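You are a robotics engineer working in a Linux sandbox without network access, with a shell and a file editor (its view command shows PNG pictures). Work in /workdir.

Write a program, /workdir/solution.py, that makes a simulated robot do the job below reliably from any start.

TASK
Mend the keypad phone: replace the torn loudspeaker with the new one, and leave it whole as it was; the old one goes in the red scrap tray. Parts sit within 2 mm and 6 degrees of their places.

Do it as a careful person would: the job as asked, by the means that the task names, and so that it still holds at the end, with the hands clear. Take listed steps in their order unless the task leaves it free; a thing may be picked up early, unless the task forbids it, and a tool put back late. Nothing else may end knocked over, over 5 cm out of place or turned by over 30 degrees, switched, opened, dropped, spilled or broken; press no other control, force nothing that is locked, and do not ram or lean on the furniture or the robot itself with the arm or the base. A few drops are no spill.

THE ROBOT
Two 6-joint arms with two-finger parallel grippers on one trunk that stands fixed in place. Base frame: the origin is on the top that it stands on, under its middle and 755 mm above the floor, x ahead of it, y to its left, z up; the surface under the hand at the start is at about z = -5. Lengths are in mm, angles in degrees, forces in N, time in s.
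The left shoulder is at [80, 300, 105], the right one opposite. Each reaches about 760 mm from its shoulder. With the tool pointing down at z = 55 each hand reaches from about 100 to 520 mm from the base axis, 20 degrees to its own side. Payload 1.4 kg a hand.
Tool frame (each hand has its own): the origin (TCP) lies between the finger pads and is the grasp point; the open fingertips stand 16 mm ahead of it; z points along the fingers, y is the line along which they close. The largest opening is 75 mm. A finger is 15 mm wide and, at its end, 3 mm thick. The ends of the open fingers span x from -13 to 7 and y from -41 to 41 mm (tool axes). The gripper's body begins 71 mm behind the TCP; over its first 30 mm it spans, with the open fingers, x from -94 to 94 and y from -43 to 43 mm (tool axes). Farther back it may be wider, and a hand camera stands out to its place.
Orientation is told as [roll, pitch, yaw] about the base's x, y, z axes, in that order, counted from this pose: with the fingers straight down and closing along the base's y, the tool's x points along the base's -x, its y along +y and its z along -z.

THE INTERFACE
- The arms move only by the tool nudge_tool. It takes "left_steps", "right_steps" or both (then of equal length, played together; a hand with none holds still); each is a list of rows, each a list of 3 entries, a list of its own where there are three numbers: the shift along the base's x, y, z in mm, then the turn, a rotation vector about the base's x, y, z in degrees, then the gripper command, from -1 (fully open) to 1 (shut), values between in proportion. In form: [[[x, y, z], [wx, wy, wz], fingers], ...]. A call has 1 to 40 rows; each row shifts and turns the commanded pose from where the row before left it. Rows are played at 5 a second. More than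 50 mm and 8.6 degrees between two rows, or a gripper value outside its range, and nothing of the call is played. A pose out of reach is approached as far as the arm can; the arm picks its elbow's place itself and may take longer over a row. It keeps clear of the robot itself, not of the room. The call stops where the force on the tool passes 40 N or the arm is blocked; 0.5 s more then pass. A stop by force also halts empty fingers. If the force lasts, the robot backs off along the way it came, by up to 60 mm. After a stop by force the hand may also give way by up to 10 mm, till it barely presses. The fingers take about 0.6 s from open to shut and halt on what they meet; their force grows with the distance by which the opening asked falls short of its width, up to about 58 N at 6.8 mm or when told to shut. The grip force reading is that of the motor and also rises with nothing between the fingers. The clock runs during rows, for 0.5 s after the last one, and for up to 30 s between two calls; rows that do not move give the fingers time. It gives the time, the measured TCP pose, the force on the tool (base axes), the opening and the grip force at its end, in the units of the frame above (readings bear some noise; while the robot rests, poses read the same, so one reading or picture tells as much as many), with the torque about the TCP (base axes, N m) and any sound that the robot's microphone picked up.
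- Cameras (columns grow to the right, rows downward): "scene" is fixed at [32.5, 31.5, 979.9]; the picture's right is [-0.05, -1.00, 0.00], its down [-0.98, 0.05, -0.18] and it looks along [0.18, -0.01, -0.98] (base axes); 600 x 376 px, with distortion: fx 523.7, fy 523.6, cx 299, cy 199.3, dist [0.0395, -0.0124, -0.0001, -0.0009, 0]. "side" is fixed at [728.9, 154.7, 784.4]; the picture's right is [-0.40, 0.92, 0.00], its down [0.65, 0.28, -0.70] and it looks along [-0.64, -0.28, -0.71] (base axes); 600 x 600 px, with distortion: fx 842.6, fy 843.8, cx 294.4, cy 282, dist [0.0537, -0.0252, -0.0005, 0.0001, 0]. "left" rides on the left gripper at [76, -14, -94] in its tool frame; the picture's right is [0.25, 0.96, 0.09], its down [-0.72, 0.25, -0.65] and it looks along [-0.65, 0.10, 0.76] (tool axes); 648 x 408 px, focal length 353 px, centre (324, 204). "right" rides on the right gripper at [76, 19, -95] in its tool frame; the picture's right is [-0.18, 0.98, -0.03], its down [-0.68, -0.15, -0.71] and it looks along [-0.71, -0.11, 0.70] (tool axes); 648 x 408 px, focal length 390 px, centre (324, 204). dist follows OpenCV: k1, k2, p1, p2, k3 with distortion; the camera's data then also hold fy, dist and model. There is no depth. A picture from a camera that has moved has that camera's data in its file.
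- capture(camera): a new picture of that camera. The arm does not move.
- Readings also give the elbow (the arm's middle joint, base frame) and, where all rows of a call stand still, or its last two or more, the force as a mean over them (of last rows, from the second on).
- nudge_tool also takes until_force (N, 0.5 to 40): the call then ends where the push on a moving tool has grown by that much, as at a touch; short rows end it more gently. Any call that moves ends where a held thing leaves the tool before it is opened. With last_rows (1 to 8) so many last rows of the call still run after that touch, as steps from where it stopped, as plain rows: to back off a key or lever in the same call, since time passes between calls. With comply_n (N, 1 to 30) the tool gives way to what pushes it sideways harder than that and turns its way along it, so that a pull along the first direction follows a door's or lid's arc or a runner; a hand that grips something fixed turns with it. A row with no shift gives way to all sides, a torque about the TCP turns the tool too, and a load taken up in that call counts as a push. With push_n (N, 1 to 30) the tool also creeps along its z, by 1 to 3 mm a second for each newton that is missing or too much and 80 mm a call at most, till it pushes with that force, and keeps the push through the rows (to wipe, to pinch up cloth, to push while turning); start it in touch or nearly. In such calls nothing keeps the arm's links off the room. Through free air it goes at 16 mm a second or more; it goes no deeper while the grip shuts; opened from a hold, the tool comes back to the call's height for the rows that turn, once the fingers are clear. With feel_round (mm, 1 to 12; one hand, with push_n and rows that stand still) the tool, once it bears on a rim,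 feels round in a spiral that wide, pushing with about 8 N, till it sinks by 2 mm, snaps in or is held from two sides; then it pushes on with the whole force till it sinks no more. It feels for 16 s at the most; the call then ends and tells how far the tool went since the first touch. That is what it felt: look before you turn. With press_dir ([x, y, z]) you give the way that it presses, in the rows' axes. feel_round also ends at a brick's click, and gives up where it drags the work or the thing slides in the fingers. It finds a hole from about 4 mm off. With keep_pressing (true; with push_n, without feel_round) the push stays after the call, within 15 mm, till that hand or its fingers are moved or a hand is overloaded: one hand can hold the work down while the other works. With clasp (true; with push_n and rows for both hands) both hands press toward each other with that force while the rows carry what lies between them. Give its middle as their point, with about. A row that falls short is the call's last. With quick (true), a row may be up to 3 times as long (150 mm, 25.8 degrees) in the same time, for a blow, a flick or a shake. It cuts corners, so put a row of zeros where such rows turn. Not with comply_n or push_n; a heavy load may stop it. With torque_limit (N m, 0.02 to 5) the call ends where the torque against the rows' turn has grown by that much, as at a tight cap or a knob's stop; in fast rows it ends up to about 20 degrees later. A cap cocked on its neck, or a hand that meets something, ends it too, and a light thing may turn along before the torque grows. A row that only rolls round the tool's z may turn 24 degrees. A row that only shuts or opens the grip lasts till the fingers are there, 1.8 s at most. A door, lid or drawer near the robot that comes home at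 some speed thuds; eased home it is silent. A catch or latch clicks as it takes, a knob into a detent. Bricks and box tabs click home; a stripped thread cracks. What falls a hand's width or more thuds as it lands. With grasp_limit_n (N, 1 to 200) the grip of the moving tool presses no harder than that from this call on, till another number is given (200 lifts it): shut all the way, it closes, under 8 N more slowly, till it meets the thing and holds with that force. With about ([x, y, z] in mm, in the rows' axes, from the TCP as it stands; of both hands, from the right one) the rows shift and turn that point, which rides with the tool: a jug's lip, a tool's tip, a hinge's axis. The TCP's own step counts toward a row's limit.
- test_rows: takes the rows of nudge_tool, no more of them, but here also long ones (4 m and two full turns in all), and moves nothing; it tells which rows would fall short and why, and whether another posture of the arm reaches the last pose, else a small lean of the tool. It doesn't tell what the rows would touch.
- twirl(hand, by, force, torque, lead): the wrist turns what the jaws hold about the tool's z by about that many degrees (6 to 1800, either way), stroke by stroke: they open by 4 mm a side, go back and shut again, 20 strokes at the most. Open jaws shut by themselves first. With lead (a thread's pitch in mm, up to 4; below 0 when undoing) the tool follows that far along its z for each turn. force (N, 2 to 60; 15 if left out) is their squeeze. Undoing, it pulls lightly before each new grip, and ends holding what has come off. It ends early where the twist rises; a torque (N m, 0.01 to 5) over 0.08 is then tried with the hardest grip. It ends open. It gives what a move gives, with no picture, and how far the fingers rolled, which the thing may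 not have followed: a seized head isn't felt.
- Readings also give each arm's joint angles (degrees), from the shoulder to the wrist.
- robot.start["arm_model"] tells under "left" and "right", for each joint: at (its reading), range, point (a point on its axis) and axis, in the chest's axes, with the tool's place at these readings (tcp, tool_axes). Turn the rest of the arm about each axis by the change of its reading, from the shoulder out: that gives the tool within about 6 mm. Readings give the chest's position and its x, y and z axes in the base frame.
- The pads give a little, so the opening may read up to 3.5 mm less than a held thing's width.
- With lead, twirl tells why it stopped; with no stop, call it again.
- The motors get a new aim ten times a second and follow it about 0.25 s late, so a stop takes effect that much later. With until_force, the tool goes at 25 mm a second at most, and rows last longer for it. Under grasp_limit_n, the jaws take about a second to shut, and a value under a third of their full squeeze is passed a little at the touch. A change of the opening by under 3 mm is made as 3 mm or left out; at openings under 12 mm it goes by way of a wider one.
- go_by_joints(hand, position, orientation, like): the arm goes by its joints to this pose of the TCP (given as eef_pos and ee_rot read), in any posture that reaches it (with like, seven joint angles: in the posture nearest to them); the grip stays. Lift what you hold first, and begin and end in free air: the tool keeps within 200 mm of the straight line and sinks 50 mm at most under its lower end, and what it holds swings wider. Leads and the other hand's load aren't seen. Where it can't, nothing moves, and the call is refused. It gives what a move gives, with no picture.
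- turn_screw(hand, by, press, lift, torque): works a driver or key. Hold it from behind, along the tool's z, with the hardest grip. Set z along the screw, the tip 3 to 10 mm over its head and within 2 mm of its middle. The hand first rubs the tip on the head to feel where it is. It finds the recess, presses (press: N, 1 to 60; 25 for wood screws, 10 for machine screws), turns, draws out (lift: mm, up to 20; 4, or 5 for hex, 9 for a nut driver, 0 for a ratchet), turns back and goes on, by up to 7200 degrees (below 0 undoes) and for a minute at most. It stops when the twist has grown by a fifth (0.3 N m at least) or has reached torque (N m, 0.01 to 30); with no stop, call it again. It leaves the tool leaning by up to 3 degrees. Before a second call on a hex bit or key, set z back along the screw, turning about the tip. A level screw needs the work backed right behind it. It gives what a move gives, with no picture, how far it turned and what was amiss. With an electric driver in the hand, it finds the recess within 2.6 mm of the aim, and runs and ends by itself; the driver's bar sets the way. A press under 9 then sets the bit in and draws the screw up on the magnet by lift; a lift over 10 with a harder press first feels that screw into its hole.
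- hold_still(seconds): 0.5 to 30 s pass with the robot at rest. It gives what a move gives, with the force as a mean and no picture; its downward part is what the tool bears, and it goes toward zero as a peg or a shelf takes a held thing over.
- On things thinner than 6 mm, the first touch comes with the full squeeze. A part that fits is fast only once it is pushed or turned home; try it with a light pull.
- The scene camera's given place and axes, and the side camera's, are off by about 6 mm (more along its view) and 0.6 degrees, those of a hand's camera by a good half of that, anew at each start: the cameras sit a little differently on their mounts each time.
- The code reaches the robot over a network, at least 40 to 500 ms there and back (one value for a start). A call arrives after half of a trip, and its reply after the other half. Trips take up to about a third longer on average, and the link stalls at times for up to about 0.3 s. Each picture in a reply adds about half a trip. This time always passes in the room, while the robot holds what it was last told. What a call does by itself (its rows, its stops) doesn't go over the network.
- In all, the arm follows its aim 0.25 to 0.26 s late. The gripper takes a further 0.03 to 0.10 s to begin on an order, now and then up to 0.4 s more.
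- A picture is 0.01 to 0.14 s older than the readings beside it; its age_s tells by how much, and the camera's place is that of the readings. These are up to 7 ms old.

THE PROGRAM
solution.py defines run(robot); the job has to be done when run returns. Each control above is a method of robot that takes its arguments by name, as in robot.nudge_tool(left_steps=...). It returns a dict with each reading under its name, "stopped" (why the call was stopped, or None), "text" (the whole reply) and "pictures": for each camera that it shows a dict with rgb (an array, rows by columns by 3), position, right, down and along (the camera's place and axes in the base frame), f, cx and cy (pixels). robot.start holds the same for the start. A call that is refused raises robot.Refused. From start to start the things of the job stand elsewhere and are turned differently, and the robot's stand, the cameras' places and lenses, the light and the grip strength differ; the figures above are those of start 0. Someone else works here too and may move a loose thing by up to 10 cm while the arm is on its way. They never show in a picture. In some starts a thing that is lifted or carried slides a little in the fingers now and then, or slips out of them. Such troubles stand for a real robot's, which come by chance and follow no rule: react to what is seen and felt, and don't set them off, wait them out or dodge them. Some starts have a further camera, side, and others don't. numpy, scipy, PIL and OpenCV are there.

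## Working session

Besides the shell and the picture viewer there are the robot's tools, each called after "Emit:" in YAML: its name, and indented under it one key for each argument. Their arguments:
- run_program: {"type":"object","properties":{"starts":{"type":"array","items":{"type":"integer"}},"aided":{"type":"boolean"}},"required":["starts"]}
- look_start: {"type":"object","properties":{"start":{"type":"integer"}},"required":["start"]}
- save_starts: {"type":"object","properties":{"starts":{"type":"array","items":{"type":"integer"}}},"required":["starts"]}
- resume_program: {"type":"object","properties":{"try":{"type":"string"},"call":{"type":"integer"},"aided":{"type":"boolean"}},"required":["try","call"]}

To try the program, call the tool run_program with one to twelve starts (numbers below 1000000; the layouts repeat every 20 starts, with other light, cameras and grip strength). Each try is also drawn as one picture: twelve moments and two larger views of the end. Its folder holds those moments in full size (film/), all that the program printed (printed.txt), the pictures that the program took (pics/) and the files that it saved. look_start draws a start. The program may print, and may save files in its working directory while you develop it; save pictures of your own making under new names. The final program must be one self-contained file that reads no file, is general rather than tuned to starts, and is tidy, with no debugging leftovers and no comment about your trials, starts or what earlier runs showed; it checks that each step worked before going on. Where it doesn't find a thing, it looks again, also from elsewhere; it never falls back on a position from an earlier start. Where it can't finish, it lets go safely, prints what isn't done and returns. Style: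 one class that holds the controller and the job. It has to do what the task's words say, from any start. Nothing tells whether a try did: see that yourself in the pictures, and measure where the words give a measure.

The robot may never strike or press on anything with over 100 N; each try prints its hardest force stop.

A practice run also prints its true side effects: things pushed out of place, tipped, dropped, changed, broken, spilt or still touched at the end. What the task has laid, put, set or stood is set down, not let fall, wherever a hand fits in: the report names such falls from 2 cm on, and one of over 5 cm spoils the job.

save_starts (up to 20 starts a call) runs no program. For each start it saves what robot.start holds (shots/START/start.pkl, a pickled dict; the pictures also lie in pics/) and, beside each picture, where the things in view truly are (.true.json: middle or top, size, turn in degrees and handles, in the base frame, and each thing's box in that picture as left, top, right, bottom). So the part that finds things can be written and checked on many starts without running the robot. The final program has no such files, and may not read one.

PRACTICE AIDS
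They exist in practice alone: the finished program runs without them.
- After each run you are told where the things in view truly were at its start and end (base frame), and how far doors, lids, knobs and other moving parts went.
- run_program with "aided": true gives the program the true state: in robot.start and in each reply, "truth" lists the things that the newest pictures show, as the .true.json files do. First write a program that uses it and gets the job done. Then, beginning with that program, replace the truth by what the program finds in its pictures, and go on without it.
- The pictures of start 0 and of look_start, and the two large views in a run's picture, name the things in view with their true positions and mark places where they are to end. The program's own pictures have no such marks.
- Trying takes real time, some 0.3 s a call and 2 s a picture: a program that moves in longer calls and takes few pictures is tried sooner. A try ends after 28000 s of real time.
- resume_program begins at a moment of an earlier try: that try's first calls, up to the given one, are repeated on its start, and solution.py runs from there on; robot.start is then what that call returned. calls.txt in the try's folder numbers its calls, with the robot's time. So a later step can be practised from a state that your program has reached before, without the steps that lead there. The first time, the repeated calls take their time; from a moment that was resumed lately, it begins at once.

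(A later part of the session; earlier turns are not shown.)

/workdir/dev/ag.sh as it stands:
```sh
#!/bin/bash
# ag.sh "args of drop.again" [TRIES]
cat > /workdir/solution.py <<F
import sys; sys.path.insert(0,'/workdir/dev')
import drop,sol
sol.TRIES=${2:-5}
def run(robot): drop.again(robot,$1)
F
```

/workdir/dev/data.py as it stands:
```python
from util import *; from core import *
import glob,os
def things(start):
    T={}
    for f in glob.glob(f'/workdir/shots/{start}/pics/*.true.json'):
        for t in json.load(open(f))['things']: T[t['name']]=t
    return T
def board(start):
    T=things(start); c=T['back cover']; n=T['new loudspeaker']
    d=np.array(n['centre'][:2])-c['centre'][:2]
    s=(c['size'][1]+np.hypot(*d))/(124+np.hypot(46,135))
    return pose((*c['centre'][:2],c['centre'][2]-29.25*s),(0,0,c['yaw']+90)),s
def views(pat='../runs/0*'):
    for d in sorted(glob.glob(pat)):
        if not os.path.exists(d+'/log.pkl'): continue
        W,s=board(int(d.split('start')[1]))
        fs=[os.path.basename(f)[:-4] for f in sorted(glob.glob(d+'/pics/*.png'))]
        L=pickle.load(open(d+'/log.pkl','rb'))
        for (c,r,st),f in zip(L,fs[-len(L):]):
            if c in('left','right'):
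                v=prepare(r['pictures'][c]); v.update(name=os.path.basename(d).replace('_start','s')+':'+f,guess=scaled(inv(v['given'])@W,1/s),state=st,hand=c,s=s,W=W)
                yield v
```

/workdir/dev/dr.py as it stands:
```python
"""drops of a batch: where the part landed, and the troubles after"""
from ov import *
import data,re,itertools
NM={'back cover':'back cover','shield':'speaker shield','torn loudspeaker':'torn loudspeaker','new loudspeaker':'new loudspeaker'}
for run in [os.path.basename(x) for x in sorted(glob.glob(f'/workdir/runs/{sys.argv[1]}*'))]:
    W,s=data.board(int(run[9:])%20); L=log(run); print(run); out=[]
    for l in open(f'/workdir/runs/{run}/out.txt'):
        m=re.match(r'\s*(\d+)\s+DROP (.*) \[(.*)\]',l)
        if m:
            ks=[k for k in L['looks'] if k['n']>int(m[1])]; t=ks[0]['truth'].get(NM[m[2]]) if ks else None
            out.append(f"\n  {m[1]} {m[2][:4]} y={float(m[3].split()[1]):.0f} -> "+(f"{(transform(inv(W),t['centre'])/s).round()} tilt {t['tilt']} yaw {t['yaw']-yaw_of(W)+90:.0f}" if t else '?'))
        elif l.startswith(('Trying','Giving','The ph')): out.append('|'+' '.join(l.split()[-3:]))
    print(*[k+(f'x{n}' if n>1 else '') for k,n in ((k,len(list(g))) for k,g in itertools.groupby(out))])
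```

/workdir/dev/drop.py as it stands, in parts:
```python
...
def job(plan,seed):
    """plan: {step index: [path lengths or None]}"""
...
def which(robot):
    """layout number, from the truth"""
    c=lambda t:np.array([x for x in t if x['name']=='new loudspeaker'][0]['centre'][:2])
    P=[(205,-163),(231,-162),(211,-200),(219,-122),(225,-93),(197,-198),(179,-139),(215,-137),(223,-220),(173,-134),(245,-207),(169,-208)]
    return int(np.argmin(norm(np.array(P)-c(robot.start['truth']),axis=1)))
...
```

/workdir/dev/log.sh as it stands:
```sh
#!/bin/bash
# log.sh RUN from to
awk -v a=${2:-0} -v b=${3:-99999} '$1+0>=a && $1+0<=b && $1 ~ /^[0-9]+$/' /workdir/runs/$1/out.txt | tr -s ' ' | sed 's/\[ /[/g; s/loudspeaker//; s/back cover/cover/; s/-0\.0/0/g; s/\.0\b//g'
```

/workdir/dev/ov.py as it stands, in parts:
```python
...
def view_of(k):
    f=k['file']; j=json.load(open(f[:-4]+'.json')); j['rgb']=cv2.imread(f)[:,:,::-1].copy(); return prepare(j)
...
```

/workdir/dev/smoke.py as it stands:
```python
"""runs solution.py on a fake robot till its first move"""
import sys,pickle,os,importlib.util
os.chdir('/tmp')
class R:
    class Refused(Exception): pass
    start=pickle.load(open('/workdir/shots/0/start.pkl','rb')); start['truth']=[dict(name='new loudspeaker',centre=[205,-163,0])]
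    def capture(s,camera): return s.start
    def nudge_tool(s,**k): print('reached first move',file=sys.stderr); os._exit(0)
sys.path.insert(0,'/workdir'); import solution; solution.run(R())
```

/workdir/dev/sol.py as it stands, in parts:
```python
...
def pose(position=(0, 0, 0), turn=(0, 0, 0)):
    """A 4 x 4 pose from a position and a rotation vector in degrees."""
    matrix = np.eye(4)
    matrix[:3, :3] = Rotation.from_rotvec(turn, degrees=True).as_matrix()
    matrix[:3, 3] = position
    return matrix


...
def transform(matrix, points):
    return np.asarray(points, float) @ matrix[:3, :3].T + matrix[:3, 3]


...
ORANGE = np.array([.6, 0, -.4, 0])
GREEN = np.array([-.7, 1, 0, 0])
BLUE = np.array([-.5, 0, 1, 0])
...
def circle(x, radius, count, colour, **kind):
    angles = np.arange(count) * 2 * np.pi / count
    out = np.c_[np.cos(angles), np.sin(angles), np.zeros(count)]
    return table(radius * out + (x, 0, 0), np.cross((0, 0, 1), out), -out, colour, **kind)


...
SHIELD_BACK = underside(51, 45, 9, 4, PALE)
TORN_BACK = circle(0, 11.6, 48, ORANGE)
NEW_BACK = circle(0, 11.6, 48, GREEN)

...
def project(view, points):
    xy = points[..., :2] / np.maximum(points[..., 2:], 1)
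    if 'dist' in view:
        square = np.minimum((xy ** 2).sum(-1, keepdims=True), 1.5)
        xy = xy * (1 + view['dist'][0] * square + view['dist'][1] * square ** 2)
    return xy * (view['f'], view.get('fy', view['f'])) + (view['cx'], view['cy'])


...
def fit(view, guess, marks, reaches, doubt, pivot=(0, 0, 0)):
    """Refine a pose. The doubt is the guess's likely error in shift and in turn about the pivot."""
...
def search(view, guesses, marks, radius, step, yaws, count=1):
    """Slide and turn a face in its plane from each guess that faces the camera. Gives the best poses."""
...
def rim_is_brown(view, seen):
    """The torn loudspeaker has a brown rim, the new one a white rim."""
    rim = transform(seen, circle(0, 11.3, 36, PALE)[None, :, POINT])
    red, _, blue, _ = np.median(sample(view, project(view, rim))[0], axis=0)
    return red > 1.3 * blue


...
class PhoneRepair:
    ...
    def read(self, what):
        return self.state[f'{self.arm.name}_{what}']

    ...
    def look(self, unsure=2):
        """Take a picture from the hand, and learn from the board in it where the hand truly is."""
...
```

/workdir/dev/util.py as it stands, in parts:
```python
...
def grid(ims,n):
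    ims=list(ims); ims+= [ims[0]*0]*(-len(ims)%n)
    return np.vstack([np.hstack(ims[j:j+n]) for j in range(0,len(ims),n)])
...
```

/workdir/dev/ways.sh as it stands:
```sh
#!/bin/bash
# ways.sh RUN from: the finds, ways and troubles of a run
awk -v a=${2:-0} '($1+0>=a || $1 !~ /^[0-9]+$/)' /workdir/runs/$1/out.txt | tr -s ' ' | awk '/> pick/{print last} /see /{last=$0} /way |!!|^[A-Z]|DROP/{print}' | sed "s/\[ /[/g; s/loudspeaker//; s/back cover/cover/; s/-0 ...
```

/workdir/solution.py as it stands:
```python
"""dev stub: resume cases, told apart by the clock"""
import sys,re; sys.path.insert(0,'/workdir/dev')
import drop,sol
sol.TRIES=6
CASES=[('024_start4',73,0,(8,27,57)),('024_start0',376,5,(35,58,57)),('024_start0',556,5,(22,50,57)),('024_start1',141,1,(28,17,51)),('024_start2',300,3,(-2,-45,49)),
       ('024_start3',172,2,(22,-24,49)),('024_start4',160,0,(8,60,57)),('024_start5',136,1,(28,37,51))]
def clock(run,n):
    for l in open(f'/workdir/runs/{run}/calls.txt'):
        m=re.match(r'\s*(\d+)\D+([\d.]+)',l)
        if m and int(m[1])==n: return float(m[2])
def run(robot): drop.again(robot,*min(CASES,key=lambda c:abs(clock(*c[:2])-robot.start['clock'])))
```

```bash
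cd /workdir/dev && cat > t28.py <<'E'
from t23 import *
import sol
W,s=data.board(3)
for col in (ORANGE,np.array([0,.8,-.8,0]),np.array([.15,.7,-.8,0])):
  for r in (11.6,11.85):
    o=[]
    for n in (179,184,187,209,213,222,244,249,253,256,276,281,283,289):
        k=look('033_start3',n); v=view_of(k); c=transform(inv(W),k['truth']['torn loudspeaker']['centre'])/s+(0,0,3.5); M=circle(0,r,48,col)
        f=fit(v,search(v,[k['seen']@pose(c)],M,9,.6,[0])[0],M,(5,3,2),(5,8)); o.append(f"{f.share:.2f}/{(inv(k['seen'])@f.seen)[2,3]-c[2]:+.1f}")
    print(col,r,*o)
E
python t28.py; grep -n "> attempt" ../runs/024_start2/out.txt
```

```text
[ 0.6  0.  -0.4  0. ] 11.6 1.00/+1.9 1.00/+1.4 1.00/+2.1 1.00/+3.4 1.00/+1.7 0.88/-1.1 0.98/+3.0 0.92/+1.3 0.83/-0.5 0.92/-1.9 0.38/+0.4 0.48/+0.5 0.52/-0.0 0.85/+0.1
[ 0.6  0.  -0.4  0. ] 11.85 1.00/-1.8 1.00/-1.7 1.00/-0.6 1.00/+0.3 1.00/-1.4 0.77/-1.8 0.98/-0.2 0.94/-1.2 0.79/-2.4 0.88/-3.6 0.35/+0.1 0.48/-0.2 0.50/-0.3 0.83/-2.4
[ 0.   0.8 -0.8  0. ] 11.6 0.94/+1.5 0.98/+1.1 0.98/+1.1 0.94/+2.1 0.96/+1.3 0.83/-0.4 0.83/+1.8 0.94/+1.0 0.92/-0.1 0.90/-0.6 0.90/+3.7 0.90/+3.5 0.96/+0.6 0.90/+3.1
[ 0.   0.8 -0.8  0. ] 11.85 0.96/-2.1 0.98/-2.0 0.98/-1.5 0.94/-1.0 0.98/-1.8 0.83/-1.5 0.94/+0.5 0.94/-1.6 0.88/-1.8 0.85/-2.6 0.94/+0.8 0.90/+0.4 0.96/-1.8 0.90/-0.4
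[ 0.1  0.7 -0.8  0. ] 11.6 1.00/+1.7 0.98/+1.2 1.00/+1.3 0.96/+2.4 1.00/+1.5 0.90/-0.5 0.94/+2.0 0.94/+1.0 0.92/-0.0 0.92/-0.9 0.98/+3.4 0.98/+2.8 0.98/+0.3 0.96/+2.3
[ 0.1  0.7 -0.8  0. ] 11.85 1.00/-1.9 1.00/-2.0 1.00/-1.3 0.96/-0.8 1.00/-1.6 0.83/-2.2 0.94/-1.2 0.94/-1.6 0.90/-2.0 0.88/-3.0 0.98/+0.7 1.00/-0.1 0.98/-2.1 0.96/-1.2
16:  40  > attempt back cover t=58.4
43:  85  > attempt shield t=114.5
70: 129  > attempt torn loudspeaker t=171.1
130: 218  > attempt new loudspeaker t=291.0
```

```bash
cd /workdir/dev && python - <<'E'
s=open('head.py').read()
s=s.replace("TORN_BACK = circle(0, 11.6, 48, ORANGE)\nNEW_BACK = circle(0, 11.6, 48, GREEN)","TORN_BACK = circle(0, 11.72, 48, BROWN)\nNEW_BACK = circle(0, 11.72, 48, GREEN)")
s=s.replace("GREEN = np.array([-.7","BROWN = np.array([.15, .7, -.8, 0])\nGREEN = np.array([-.7")
open('head.py','w').write(s)
E
cat head.py tail.py > sol.py; bash ag.sh "'024_start2',218,3,None,{3:[-25,-28,-22,-31]}" 14; python smoke.py 2>&1 | tail -1
```

```text
reached first move
```

Emit:
resume_program:
  try: "024_start2"
  call: 218
  aided: true

```text
start 2: the program ran to its end; ended at 1807 s after 793 calls; force stops 0; side effects: none; picture: runs/034_start2/film.png
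truly, at the start (base frame, mm): new loudspeaker middle [211.0, -200.0, 11.0], turned -86.0 degrees; phone body middle [250.0, -50.0, 22.0], turned -86.0 degrees; back cover middle [250.0, -50.0, 31.0], turned -86.0 degrees; red scrap tray top [322.0, -191.0, 3.0], turned -86.0 degrees; sponge middle [294.0, -315.0, 8.0]; scrap tray middle [322.0, -191.0, 10.0], turned -86.0 degrees; empty yellow-topped sleeve middle [272.0, 240.0, -6.0]; parcel scale tare button middle [547.0, -274.0, 11.0], slid to -0.0 (shut 0.0, open 2.0); bare phone case middle [237.0, 348.0, -2.0], turned -86.0 degrees; sealer time dial middle [341.0, 491.0, 26.0], turned to -45.0 degrees (shut -45.0, open 45.0); print key middle [539.0, 127.0, 75.0], slid to -0.0 (shut 0.0, open 2.0); sealer arm middle [498.0, 503.0, 144.0], turned to -20.0 degrees (shut -20.0, open 0.0); label printer middle [556.0, 156.0, 33.0], turned -86.0 degrees; heat sealer middle [515.0, 416.0, 50.0], turned -86.0 degrees; label printer lid middle [604.0, 160.0, 78.0], turned to -0.0 degrees (shut 0.0, open 105.0); bare phone case middle [231.0, 458.0, -2.0], turned -88.0 degrees
truly, at the end (base frame, mm): new loudspeaker middle [203.0, -137.0, 2.0], turned 147.0 degrees; phone battery middle [220.0, -52.0, 29.0], turned -86.0 degrees; phone body middle [250.0, -50.0, 22.0], turned -86.0 degrees; speaker shield middle [201.0, 42.0, 4.0], turned -86.0 degrees; back cover middle [307.0, 57.0, 6.0], turned -86.0 degrees; torn loudspeaker middle [321.0, -191.0, 6.0], turned -55.0 degrees; red scrap tray top [322.0, -191.0, 3.0], turned -86.0 degrees; repair board middle [295.0, -47.0, 6.0], turned -86.0 degrees; scrap tray middle [322.0, -191.0, 10.0], turned -86.0 degrees; empty yellow-topped sleeve middle [272.0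, 240.0, -6.0]; bare phone case middle [237.0, 348.0, -2.0], turned -86.0 degrees; sponge middle [294.0, -315.0, 8.0]; sealer time dial middle [341.0, 491.0, 26.0], turned to -45.0 degrees (shut -45.0, open 45.0); print key middle [539.0, 127.0, 75.0], slid to -0.0 (shut 0.0, open 2.0); sealer arm middle [498.0, 503.0, 144.0], turned to -20.0 degrees (shut -20.0, open 0.0); label printer middle [556.0, 156.0, 33.0], turned -86.0 degrees
truly, parts that move: parcel scale tare button slides from 0 (shut) to 2 (open) mm: -0 at the start, -0 to -0 on the way, -0 at the end; sealer time dial turns from -45 (shut) to 45 (open) degrees: -45 at the start, -45 to -45 on the way, -45 at the end; print key slides from 0 (shut) to 2 (open) mm: -0 at the start, -0 to -0 on the way, -0 at the end; sealer arm turns from -20 (shut) to 0 (open) degrees: -20 at the start, -20 to -20 on the way, -20 at the end; label printer lid turns from 0 (shut) to 105 (open) degrees: -0 at the start, -0 to -0 on the way, -0 at the end; curing lamp start key slides from 0 (shut) to 2 (open) mm: -0 at the start, -0 to -0 on the way, -0 at the end; curing lamp drawer slides from 0 (shut) to 175 (open) mm: 0 at the start, 0 to 0 on the way, 0 at the end
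Trying again: the new loudspeaker lay awkwardly.
Trying again: the new loudspeaker lay awkwardly.
Trying again: the new loudspeaker lay awkwardly.
Giving up the new loudspeaker does not go to its place 
calls 1011 looks 161 sim 1806.4 real 1917 clicks 0
```

```bash
cd /workdir/dev && python dr.py 034 | cut -c1-300; bash ways.sh 034_start2 | head -40
```

```text
034_start2

  239 new  y=-27 -> [  8. -64.   2.] tilt 180 yaw 208 |arm was stopped. |loudspeaker lay awkwardly.x13 |to its place
 220 see new  1.00 [-45 -135 14 -0 0 0]
 239 DROP new  [8 -26 50 0 -0 -0]
 the right arm was stopped.
 256 see new  1.00 [9 -67 -6 -179 -0 -1]
 256 way right cost 69 hand [9 -67 -4 0 -0 -59] grasp [0 0 -2 -155 -90 0] span 24 room 12
 the new  lay awkwardly.
 281 way right cost 180 hand [-41 -79 4 -0 -0 74] yaw 0 angle 180
 316 see new  0.94 [-41 -84 -5 -69 -165 -0]
 316 way right cost 54 hand [-41 -84 -3 0 0 -1] grasp [0 0 -2 127 -127 0] span 24 room 12
 the new  lay awkwardly.
 332 way right cost 183 hand [-46 -78 3 -0 0 -77] yaw 70 angle 180
 367 see new  1.00 [-43 -77 -5 -19 176 3]
 367 way right cost 59 hand [-43 -77 -3 -0 2 40] grasp [-0 0 -2 177 -23 7] span 24 room 12
 the new  lay awkwardly.
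 391 way right cost 181 hand [-44 -77 4 -5 2 129] yaw -30 angle 180
 426 see new  0.95 [-42 -78 -6 -97 -150 -0]
 426 way right cost 72 hand [-42 -78 -4 0 0 2] grasp [0 0 -2 68 -166 0] span 24 room 12
 the new  lay awkwardly.
 450 way right cost 180 hand [-47 -78 5 -0 0 -82] yaw 10 angle 180
 482 see new  1.00 [-46 -78 -5 56 169 4]
 482 way right cost 62 hand [-46 -78 -3 -0 1 46] grasp [0 0 -2 87 -152 3] span 24 room 12
 the new  lay awkwardly.
 506 way right cost 180 hand [-45 -77 4 -2 4 60] yaw 0 angle 180
 538 see new  0.90 [-43 -78 -6 -156 88 -0]
 538 way right cost 64 hand [-43 -78 -4 0 -0 2] grasp [0 0 -2 90 -155 0] span 24 room 12
 the new  lay awkwardly.
 563 way right cost 180 hand [-47 -78 4 -0 0 -66] yaw 0 angle 180
 598 see new  1.00 [-45 -79 -5 10 178 3]
 598 way right cost 63 hand [-46 -79 -3 -0 2 46] grasp [-0 0 -2 153 -88 6] span 24 room 12
 the new  lay awkwardly.
 623 way right cost 180 hand [-44 -77 4 -5 3 115] yaw 0 angle 180
 656 see new  0.97 [-44 -80 -6 -158 -83 -2]
 656 way right cost 71 hand [-44 -80 -4 -1 3 51] grasp [-0 -0 -2 -153 -88 -6] span 24 room 12
 the new  lay awkwardly.
 682 way right cost 182 hand [-45 -78 5 3 3 -81] yaw 40 angle 180
 717 see new  0.97 [-44 -83 -6 -175 34 -1]
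 717 way right cost 71 hand [-44 -83 -4 -1 3 45] grasp [0 0 -2 124 -124 5] span 24 room 12
 the new  lay awkwardly.
 741 way right cost 180 hand [-44 -77 5 -3 3 86] yaw 0 angle 180
 777 see new  0.95 [-43 -81 -7 -179 5 -1]
```

```bash
cd /workdir/dev && cat > t29.py <<'E'
from t23 import *
W,s=data.board(2); ims=[]
ks=[k for k in log('034_start2')['looks'] if 250<k['n']<400]
for r in (11.72,11.3):
    o=[]
    for k in ks:
        v=view_of(k); c=transform(inv(W),k['truth']['new loudspeaker']['centre'])/s+(0,0,3.5); M=circle(0,r,48,GREEN)
        f=fit(v,search(v,[k['seen']@pose(c)],M,9,.6,[0])[0],M,(5,3,2),(5,8)); o.append(f"{f.share:.2f}/{(inv(k['seen'])@f.seen)[2,3]-c[2]:+.1f}")
        if r==11.3 and len(ims)<8:
            u=project(v,transform(k['seen'],c)).astype(int)+60; ims.append(up(np.pad(v['rgb'],((60,60),(60,60),(0,0)))[u[1]-50:u[1]+50,u[0]-50:u[0]+50],3))
    print(r,*o)
cv2.imwrite('../view/a.png',grid(ims,4))
E
python t29.py
```

```text
11.72 0.12/-0.5 0.33/-2.2 1.00/-4.5 0.65/-0.9 0.08/+0.4 0.17/+0.4 0.44/+1.7 0.10/+0.1 0.10/+0.2 0.12/-0.6 0.17/-0.0 0.19/-0.1 0.27/+0.1 0.35/-0.3 0.96/-6.7 0.21/-0.0 0.17/-0.0 0.17/+0.6 0.19/+0.3 0.17/-1.4 0.17/-1.5 0.15/+0.1 0.17/+1.3 0.08/-0.0 0.02/-0.5 0.27/-0.0 1.00/-4.9 0.12/+0.1 0.10/+0.6 0.15/-0.3 0.15/-2.6 0.12/-3.1 0.17/-3.4
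11.3 0.12/-0.5 0.38/-0.6 1.00/-0.0 0.73/-0.4 0.10/+0.3 0.10/-0.5 0.44/+2.4 0.19/-2.4 0.19/-2.8 0.12/-0.7 0.21/+0.4 0.19/+0.0 0.19/+1.7 0.40/+0.5 0.96/-0.8 0.17/+0.2 0.17/+0.3 0.17/+0.8 0.25/-3.6 0.25/-2.5 0.25/-2.8 0.19/-1.7 0.19/+1.3 0.29/+0.3 0.00/-0.0 0.35/-0.1 1.00/-1.0 0.10/+0.3 0.10/+0.6 0.15/+0.2 0.17/-0.7 0.21/-0.8 0.21/-1.1
```

View /workdir/view/a.png

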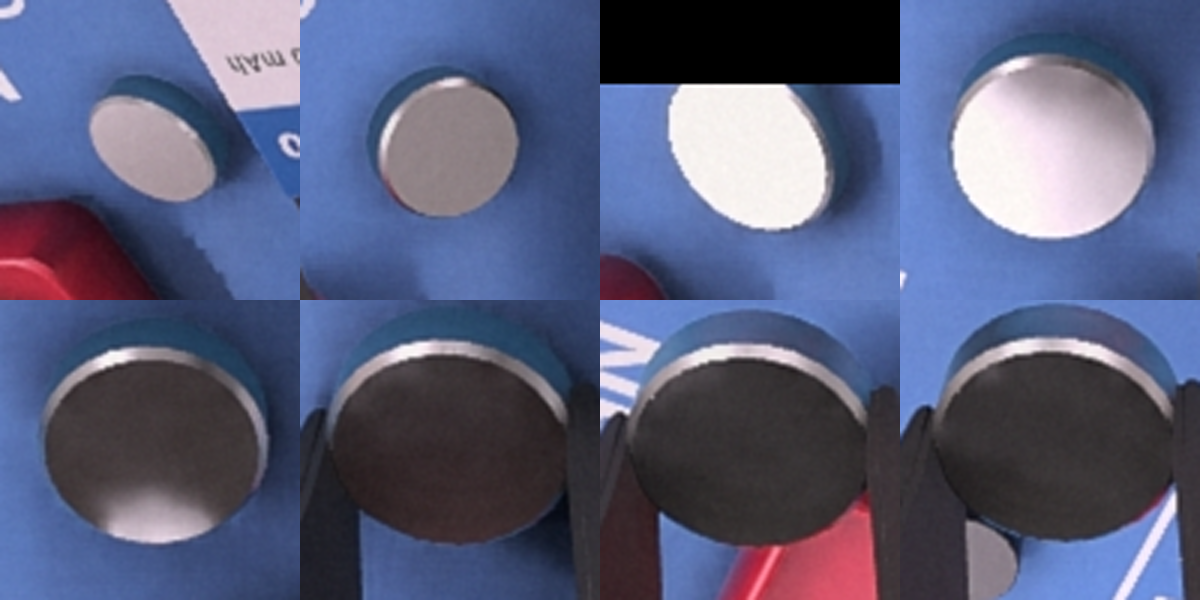

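```bash
cd /workdir/dev && cat > t29.py <<'E'
from t23 import *
W,s=data.board(2); ims=[]
ks=[k for k in log('034_start2')['looks'] if 250<k['n']<335]
for col,r in product((ORANGE,np.array([.6,0,-.6,0])),(11.72,11.4)):
    o=[]
    for k in ks:
        v=view_of(k); c=transform(inv(W),k['truth']['new loudspeaker']['centre'])/s+(0,0,3.5); M=circle(0,r,48,col)
        f=fit(v,search(v,[k['seen']@pose(c)],M,9,.6,[0])[0],M,(5,3,2),(5,8)); o.append(f"{f.share:.2f}/{(inv(k['seen'])@f.seen)[2,3]-c[2]:+.1f}"+'B'*int(rim_is_brown(v,f.seen)))
    print(col,r,*o)
E
python t29.py
```

```text
[ 0.6  0.  -0.4  0. ] 11.72 1.00/+0.4 1.00/-2.0 0.89/-3.4 0.96/-0.3 0.90/+1.8 0.73/+1.6 0.46/+0.9 0.60/+1.8 0.67/+1.7 0.73/+2.0 0.96/+2.9 0.96/+2.0 1.00/+0.0 0.98/-0.1 0.96/-3.0 0.92/+2.3 0.85/+1.9 0.73/+1.5
[ 0.6  0.  -0.4  0. ] 11.4 1.00/+3.5 0.98/+2.3 0.89/+0.4 1.00/+2.2 0.90/+4.7 0.71/+4.1 0.50/+3.1 0.60/+4.3 0.67/+4.2 0.73/+4.5 0.96/+6.6 0.98/+5.1 1.00/+3.4 0.98/+3.0 0.98/+0.9 0.92/+5.7 0.90/+4.8 0.73/+3.9
[ 0.6  0.  -0.6  0. ] 11.72 1.00/+1.0 1.00/+2.1 1.00/+0.2 1.00/+0.5 0.88/-1.7 0.69/+0.7 0.48/+1.3B 0.69/+1.5 0.69/+1.4 0.71/+1.9 0.96/+3.3 0.98/+2.9 1.00/+1.6 1.00/+1.2 0.95/+0.3 0.92/+2.1 0.85/+1.7 0.69/+0.1
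[ 0.6  0.  -0.6  0. ] 11.4 1.00/+4.4 1.00/+6.4 1.00/+4.1 1.00/+3.7 0.88/+0.3 0.71/+2.6 0.48/+3.6 0.69/+4.0 0.71/+3.9 0.71/+4.4 0.96/+6.9 1.00/+6.0 1.00/+4.9 1.00/+4.9 0.98/+4.2 0.94/+5.0 0.90/+4.5 0.69/+1.9
```

```bash
cd /workdir/dev && python - <<'E'
s=open('head.py').read()
s=s.replace("NEW_BACK = circle(0, 11.72, 48, GREEN)","NEW_BACK = circle(0, 11.85, 48, WARM)  # bare metal, light or dark, against the blue mat")
s=s.replace("GREEN = np.array([-.7","WARM = np.array([.6, 0, -.6, 0])\nGREEN = np.array([-.7")
open('head.py','w').write(s)
E
cat head.py tail.py > sol.py; bash log.sh 034_start2 239 256 | grep "> find"; N=$(bash log.sh 034_start2 239 256 | grep "> find" | head -1 | awk '{print $1}'); bash ag.sh "'034_start2',$N,3,(8,-22,50)" 5; python smoke.py 2>&1 | tail -1
```

```text
 244 > find new  t=328
reached first move
```

Emit:
resume_program:
  try: "034_start2"
  call: 244
  aided: true

```text
start 2: the program ran to its end; ended at 619 s after 209 calls; force stops 0; side effects: none; picture: runs/035_start2/film.png
truly, at the start (base frame, mm): new loudspeaker middle [211.0, -200.0, 11.0], turned -86.0 degrees; phone body middle [250.0, -50.0, 22.0], turned -86.0 degrees; back cover middle [250.0, -50.0, 31.0], turned -86.0 degrees; red scrap tray top [322.0, -191.0, 3.0], turned -86.0 degrees; sponge middle [294.0, -315.0, 8.0]; scrap tray middle [322.0, -191.0, 10.0], turned -86.0 degrees; empty yellow-topped sleeve middle [272.0, 240.0, -6.0]; parcel scale tare button middle [547.0, -274.0, 11.0], slid to -0.0 (shut 0.0, open 2.0); bare phone case middle [237.0, 348.0, -2.0], turned -86.0 degrees; sealer time dial middle [341.0, 491.0, 26.0], turned to -45.0 degrees (shut -45.0, open 45.0); print key middle [539.0, 127.0, 75.0], slid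 to -0.0 (shut 0.0, open 2.0); sealer arm middle [498.0, 503.0, 144.0], turned to -20.0 degrees (shut -20.0, open 0.0); label printer middle [556.0, 156.0, 33.0], turned -86.0 degrees; heat sealer middle [515.0, 416.0, 50.0], turned -86.0 degrees; label printer lid middle [604.0, 160.0, 78.0], turned to -0.0 degrees (shut 0.0, open 105.0); bare phone case middle [231.0, 458.0, -2.0], turned -88.0 degrees
truly, at the end (base frame, mm): new loudspeaker middle [206.0, -139.0, 2.0], turned 157.0 degrees; phone battery middle [220.0, -52.0, 29.0], turned -86.0 degrees; phone body middle [249.0, -50.0, 22.0], turned -86.0 degrees; speaker shield middle [200.0, 42.0, 4.0], turned -86.0 degrees; back cover middle [307.0, 57.0, 6.0], turned -86.0 degrees; torn loudspeaker middle [321.0, -191.0, 6.0], turned -55.0 degrees; red scrap tray top [322.0, -191.0, 3.0], turned -86.0 degrees; repair board middle [295.0, -47.0, 6.0], turned -86.0 degrees; scrap tray middle [322.0, -191.0, 10.0], turned -86.0 degrees; empty yellow-topped sleeve middle [272.0, 240.0, -6.0]; bare phone case middle [237.0, 348.0, -2.0], turned -86.0 degrees; sealer time dial middle [341.0, 491.0, 26.0], turned to -45.0 degrees (shut -45.0, open 45.0); print key middle [539.0, 127.0, 75.0], slid to -0.0 (shut 0.0, open 2.0); sponge middle [294.0, -315.0, 8.0]; sealer arm middle [498.0, 503.0, 144.0], turned to -20.0 degrees (shut -20.0, open 0.0); label printer middle [556.0, 156.0, 33.0], turned -86.0 degrees
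truly, parts that move: parcel scale tare button slides from 0 (shut) to 2 (open) mm: -0 at the start, -0 to -0 on the way, -0 at the end; sealer time dial turns from -45 (shut) to 45 (open) degrees: -45 at the start, -45 to -45 on the way, -45 at the end; print key slides from 0 (shut) to 2 (open) mm: -0 at the start, -0 to -0 on the way, -0 at the end; sealer arm turns from -20 (shut) to 0 (open) degrees: -20 at the start, -20 to -20 on the way, -20 at the end; label printer lid turns from 0 (shut) to 105 (open) degrees: -0 at the start, -0 to -0 on the way, -0 at the end
Trying again: the new loudspeaker lay awkwardly.
Trying again: the new loudspeaker lay awkwardly.
Trying again: the new loudspeaker lay awkwardly.
Giving up the new loudspeaker does not go to its place 
calls 453 looks 40 sim 618.7 real 355 clicks 0
```

```bash
cd /workdir/dev && bash ways.sh 035_start2 | head -22; bash log.sh 035_start2 244 335 | grep -E "see|look" | sed 's/dbias[^]]*]//' | cut -c1-130 | head -30
```

```text
 249 see new  1.00 [9 -65 -4 178 0 5]
 249 way right cost 57 hand [9 -65 -2 -1 1 0] grasp [-0 0 -2 -179 0 -7] span 24 room 5
 the new  lay awkwardly.
 259 way right cost 183 hand [-45 -78 3 -5 3 124] yaw -60 angle 180
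 282 see new  0.94 [-44 -80 -2 83 157 -0]
 282 way right cost 35 hand [-44 -79 -0 4 22 -21] grasp [0 0 -2 113 -113 25] span 24 room 12
 the new  lay awkwardly.
 306 way right cost 182 hand [-43 -82 4 -10 22 45] yaw -40 angle 180
 327 see new  0.98 [-42 -82 -3 166 -68 3]
 327 way right cost 37 hand [-42 -81 -1 4 17 -29] grasp [-0 0 -2 145 -84 25] span 24 room 12
 the new  lay awkwardly.
 352 way right cost 183 hand [-43 -79 4 -8 18 46] yaw -70 angle 180
 373 see new  1.00 [-42 -79 -2 178 -21 2]
 373 way right cost 34 hand [-43 -79 0 -5 28 17] grasp [-0 0 -2 151 -62 40] span 24 room 12
 the new  lay awkwardly.
 386 way right cost 185 hand [-44 -78 2 -6 29 23] yaw -110 angle 180
 409 see new  1.00 [-45 -76 -3 -176 32 -3]
 409 way right cost 37 hand [-46 -76 -1 -0 17 3] grasp [-0 0 -2 157 -65 27] span 24 room 12
 the new  lay awkwardly.
 434 way right cost 181 hand [-48 -79 5 -20 13 120] yaw -20 angle 180
Giving up the new  does not go to its place
 249 look r hits 203 hand [4.3 -21.2 67.7 0.1 -0.6 0.3]  gap 74.9
 249 see new  1.00 [9.9 -65.9 -4.4 178.4 0.1 5.5] inhand [4.7 -44.9 -72.1 178.3 -0.3 4.6]
 253 look r hits 172 hand [9.7 -63.3 34.7 -1.3 1.5 0.5]  gap 30.4
 253 see new  1.00 [9.3 -65 -3.2 178.5 0.2 3.6] inhand [0.5 -0.9 -37.9 179.7 -0.6 6]
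 255 look r hits 129 hand [10.8 -65 16.7 -1.7 2.5 0.3]  gap 30.4
 255 see new  0.98 [9 -64.9 -2.7 178.8 0.2 2.6] inhand [-1 0.8 -19.5 -179.4 0.3 -6.5]
 259 look r hits 85 hand [9.7 -64.1 0.3 -1 3.1 0.1]  gap 25
 262 look r hits 186 hand [9.8 -63.9 45.8 -0.9 3.1 0.1]  gap 25
 264 look r hits 216 hand [-44 -78.2 46 -1.1 2.9 0.2]  gap 25
 266 look r hits 216 hand [-43.9 -78.2 46 -1.1 2.9 0.2]  gap 25
 268 look r hits 187 hand [-44.9 -74.6 48.3 -5.3 1.6 123.3]  gap 25
 282 look r hits 186 hand [-51.5 -79.3 48.5 -1 0.4 0.6]  gap 74.9
 282 see new  0.94 [-44 -80 -2.8 83.7 157.2 -0.3] inhand [7.8 0.1 -51.3 84.6 156.8 1.4]
 286 look r hits 114 hand [-33.5 -84 30.3 3.6 23.1 -20.8]  gap 38.7
 286 see new  0.98 [-44.4 -79.9 -2.4 -98.4 146 -4.8] inhand [2.2 0.3 -34.7 -110.1 111.4 -25.4]
 288 look r hits 103 hand [-39.6 -83.3 16.1 5 20.2 -22]  gap 38.7
 288 see new  1.00 [-44.1 -80.4 -4.1 -98.3 146.1 -7.2] inhand [2.2 0.6 -20.7 -112.9 112.4 -27.1]
 306 look r hits 81 hand [-46.4 -83.2 1.5 3.4 18.5 -21.6]  gap 24.6
 309 look r hits 126 hand [-47.7 -81.3 46 3.1 17.9 -21]  gap 25
 311 look r hits 123 hand [-48.4 -81.4 46.8 3.2 18.3 -21.2]  gap 25
 313 look r hits 124 hand [-47.9 -82 46.8 3.3 18.3 -21.4]  gap 25
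 316 look r hits 109 hand [-40.7 -80.1 48.7 -10.2 21.9 45]  gap 25
 327 look r hits 189 hand [-53.3 -76.7 51.4 -0.6 0.7 0]  gap 74.9
 327 see new  0.98 [-42.4 -82 -3.1 166.3 -68.3 3.7] inhand [11.5 -4.7 -54.4 -165.9 68.3 -4.3]
 332 look r hits 108 hand [-34 -87.2 31.1 4.3 17.4 -28.9]  gap 38.7
 332 see new  0.98 [-42.8 -82 -3.2 -125.7 124.2 -7.8] inhand [0.6 0.3 -35.8 -142.4 82.1 -28.1]
 334 look r hits 95 hand [-39.3 -84.3 16.1 5.4 14.2 -29.2]  gap 38.7
 334 see new  0.98 [-42.7 -82.4 -4.4 -126.8 125.4 -6.4] inhand [1.6 -0.6 -20.8 -146.8 84.6 -25.9]
```

```bash
cd /workdir/dev && sed -i 's/NEW_BACK = circle(0, 11.85/NEW_BACK = circle(0, 11.6/' head.py && cat head.py tail.py > sol.py; python smoke.py 2>&1 | tail -1
```

```text
reached first move
```

Emit:
resume_program:
  try: "034_start2"
  call: 244
  aided: true

```text
start 2: the program ran to its end; ended at 479 s after 117 calls; force stops 0; side effects: none; picture: runs/036_start2/film.png
truly, at the start (base frame, mm): new loudspeaker middle [211.0, -200.0, 11.0], turned -86.0 degrees; phone body middle [250.0, -50.0, 22.0], turned -86.0 degrees; back cover middle [250.0, -50.0, 31.0], turned -86.0 degrees; red scrap tray top [322.0, -191.0, 3.0], turned -86.0 degrees; sponge middle [294.0, -315.0, 8.0]; scrap tray middle [322.0, -191.0, 10.0], turned -86.0 degrees; empty yellow-topped sleeve middle [272.0, 240.0, -6.0]; parcel scale tare button middle [547.0, -274.0, 11.0], slid to -0.0 (shut 0.0, open 2.0); bare phone case middle [237.0, 348.0, -2.0], turned -86.0 degrees; sealer time dial middle [341.0, 491.0, 26.0], turned to -45.0 degrees (shut -45.0, open 45.0); print key middle [539.0, 127.0, 75.0], slid to -0.0 (shut 0.0, open 2.0); sealer arm middle [498.0, 503.0, 144.0], turned to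 -20.0 degrees (shut -20.0, open 0.0); label printer middle [556.0, 156.0, 33.0], turned -86.0 degrees; heat sealer middle [515.0, 416.0, 50.0], turned -86.0 degrees; label printer lid middle [604.0, 160.0, 78.0], turned to -0.0 degrees (shut 0.0, open 105.0); bare phone case middle [231.0, 458.0, -2.0], turned -88.0 degrees
truly, at the end (base frame, mm): new loudspeaker middle [274.0, -48.0, 29.0], turned -22.0 degrees; phone battery middle [220.0, -52.0, 29.0], turned -86.0 degrees; phone body middle [250.0, -50.0, 22.0], turned -86.0 degrees; speaker shield middle [201.0, 42.0, 4.0], turned -86.0 degrees; back cover middle [307.0, 57.0, 6.0], turned -86.0 degrees; torn loudspeaker middle [322.0, -191.0, 6.0], turned -55.0 degrees; red scrap tray top [322.0, -191.0, 3.0], turned -86.0 degrees; repair board middle [295.0, -47.0, 6.0], turned -86.0 degrees; scrap tray middle [322.0, -191.0, 10.0], turned -86.0 degrees; empty yellow-topped sleeve middle [272.0, 240.0, -6.0]; bare phone case middle [237.0, 348.0, -2.0], turned -86.0 degrees; sealer time dial middle [341.0, 491.0, 26.0], turned to -45.0 degrees (shut -45.0, open 45.0); print key middle [539.0, 127.0, 75.0], slid to -0.0 (shut 0.0, open 2.0); sealer arm middle [498.0, 503.0, 144.0], turned to -20.0 degrees (shut -20.0, open 0.0); label printer middle [556.0, 156.0, 33.0], turned -86.0 degrees; heat sealer middle [515.0, 416.0, 50.0], turned -86.0 degrees
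truly, parts that move: parcel scale tare button slides from 0 (shut) to 2 (open) mm: -0 at the start, -0 to -0 on the way, -0 at the end; sealer time dial turns from -45 (shut) to 45 (open) degrees: -45 at the start, -45 to -45 on the way, -45 at the end; print key slides from 0 (shut) to 2 (open) mm: -0 at the start, -0 to -0 on the way, -0 at the end; sealer arm turns from -20 (shut) to 0 (open) degrees: -20 at the start, -20 to -20 on the way, -20 at the end; label printer lid turns from 0 (shut) to 105 (open) degrees: -0 at the start, -0 to -0 on the way, -0 at the end; curing lamp start key slides from 0 (shut) to 2 (open) mm: -0 at the start, -0 to -0 on the way, -0 at the end
Trying again: the new loudspeaker lay awkwardly.
step done 
calls 361 looks 32 sim 478.7 real 191 clicks 0
```

```bash
cd /workdir/dev && cat > dropstub.py <<'E'
import sys; sys.path.insert(0,'/workdir/dev')
import drop,dbg,numpy as np
SEED=1
RANGE=[(3,90),(3,85),(-130,-3),(-130,-3),(3,85),(3,90)]
def run(robot):
    rng=np.random.default_rng(100*SEED+drop.which(robot))
    plan={int(k):[round(rng.uniform(*RANGE[k]))] for k in rng.choice(6,3,replace=False)}
    dbg.run(robot,drop.job(plan,0))
E
cp dropstub.py ../solution.py; python smoke.py 2>&1 | tail -1
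```

```text
reached first move
```

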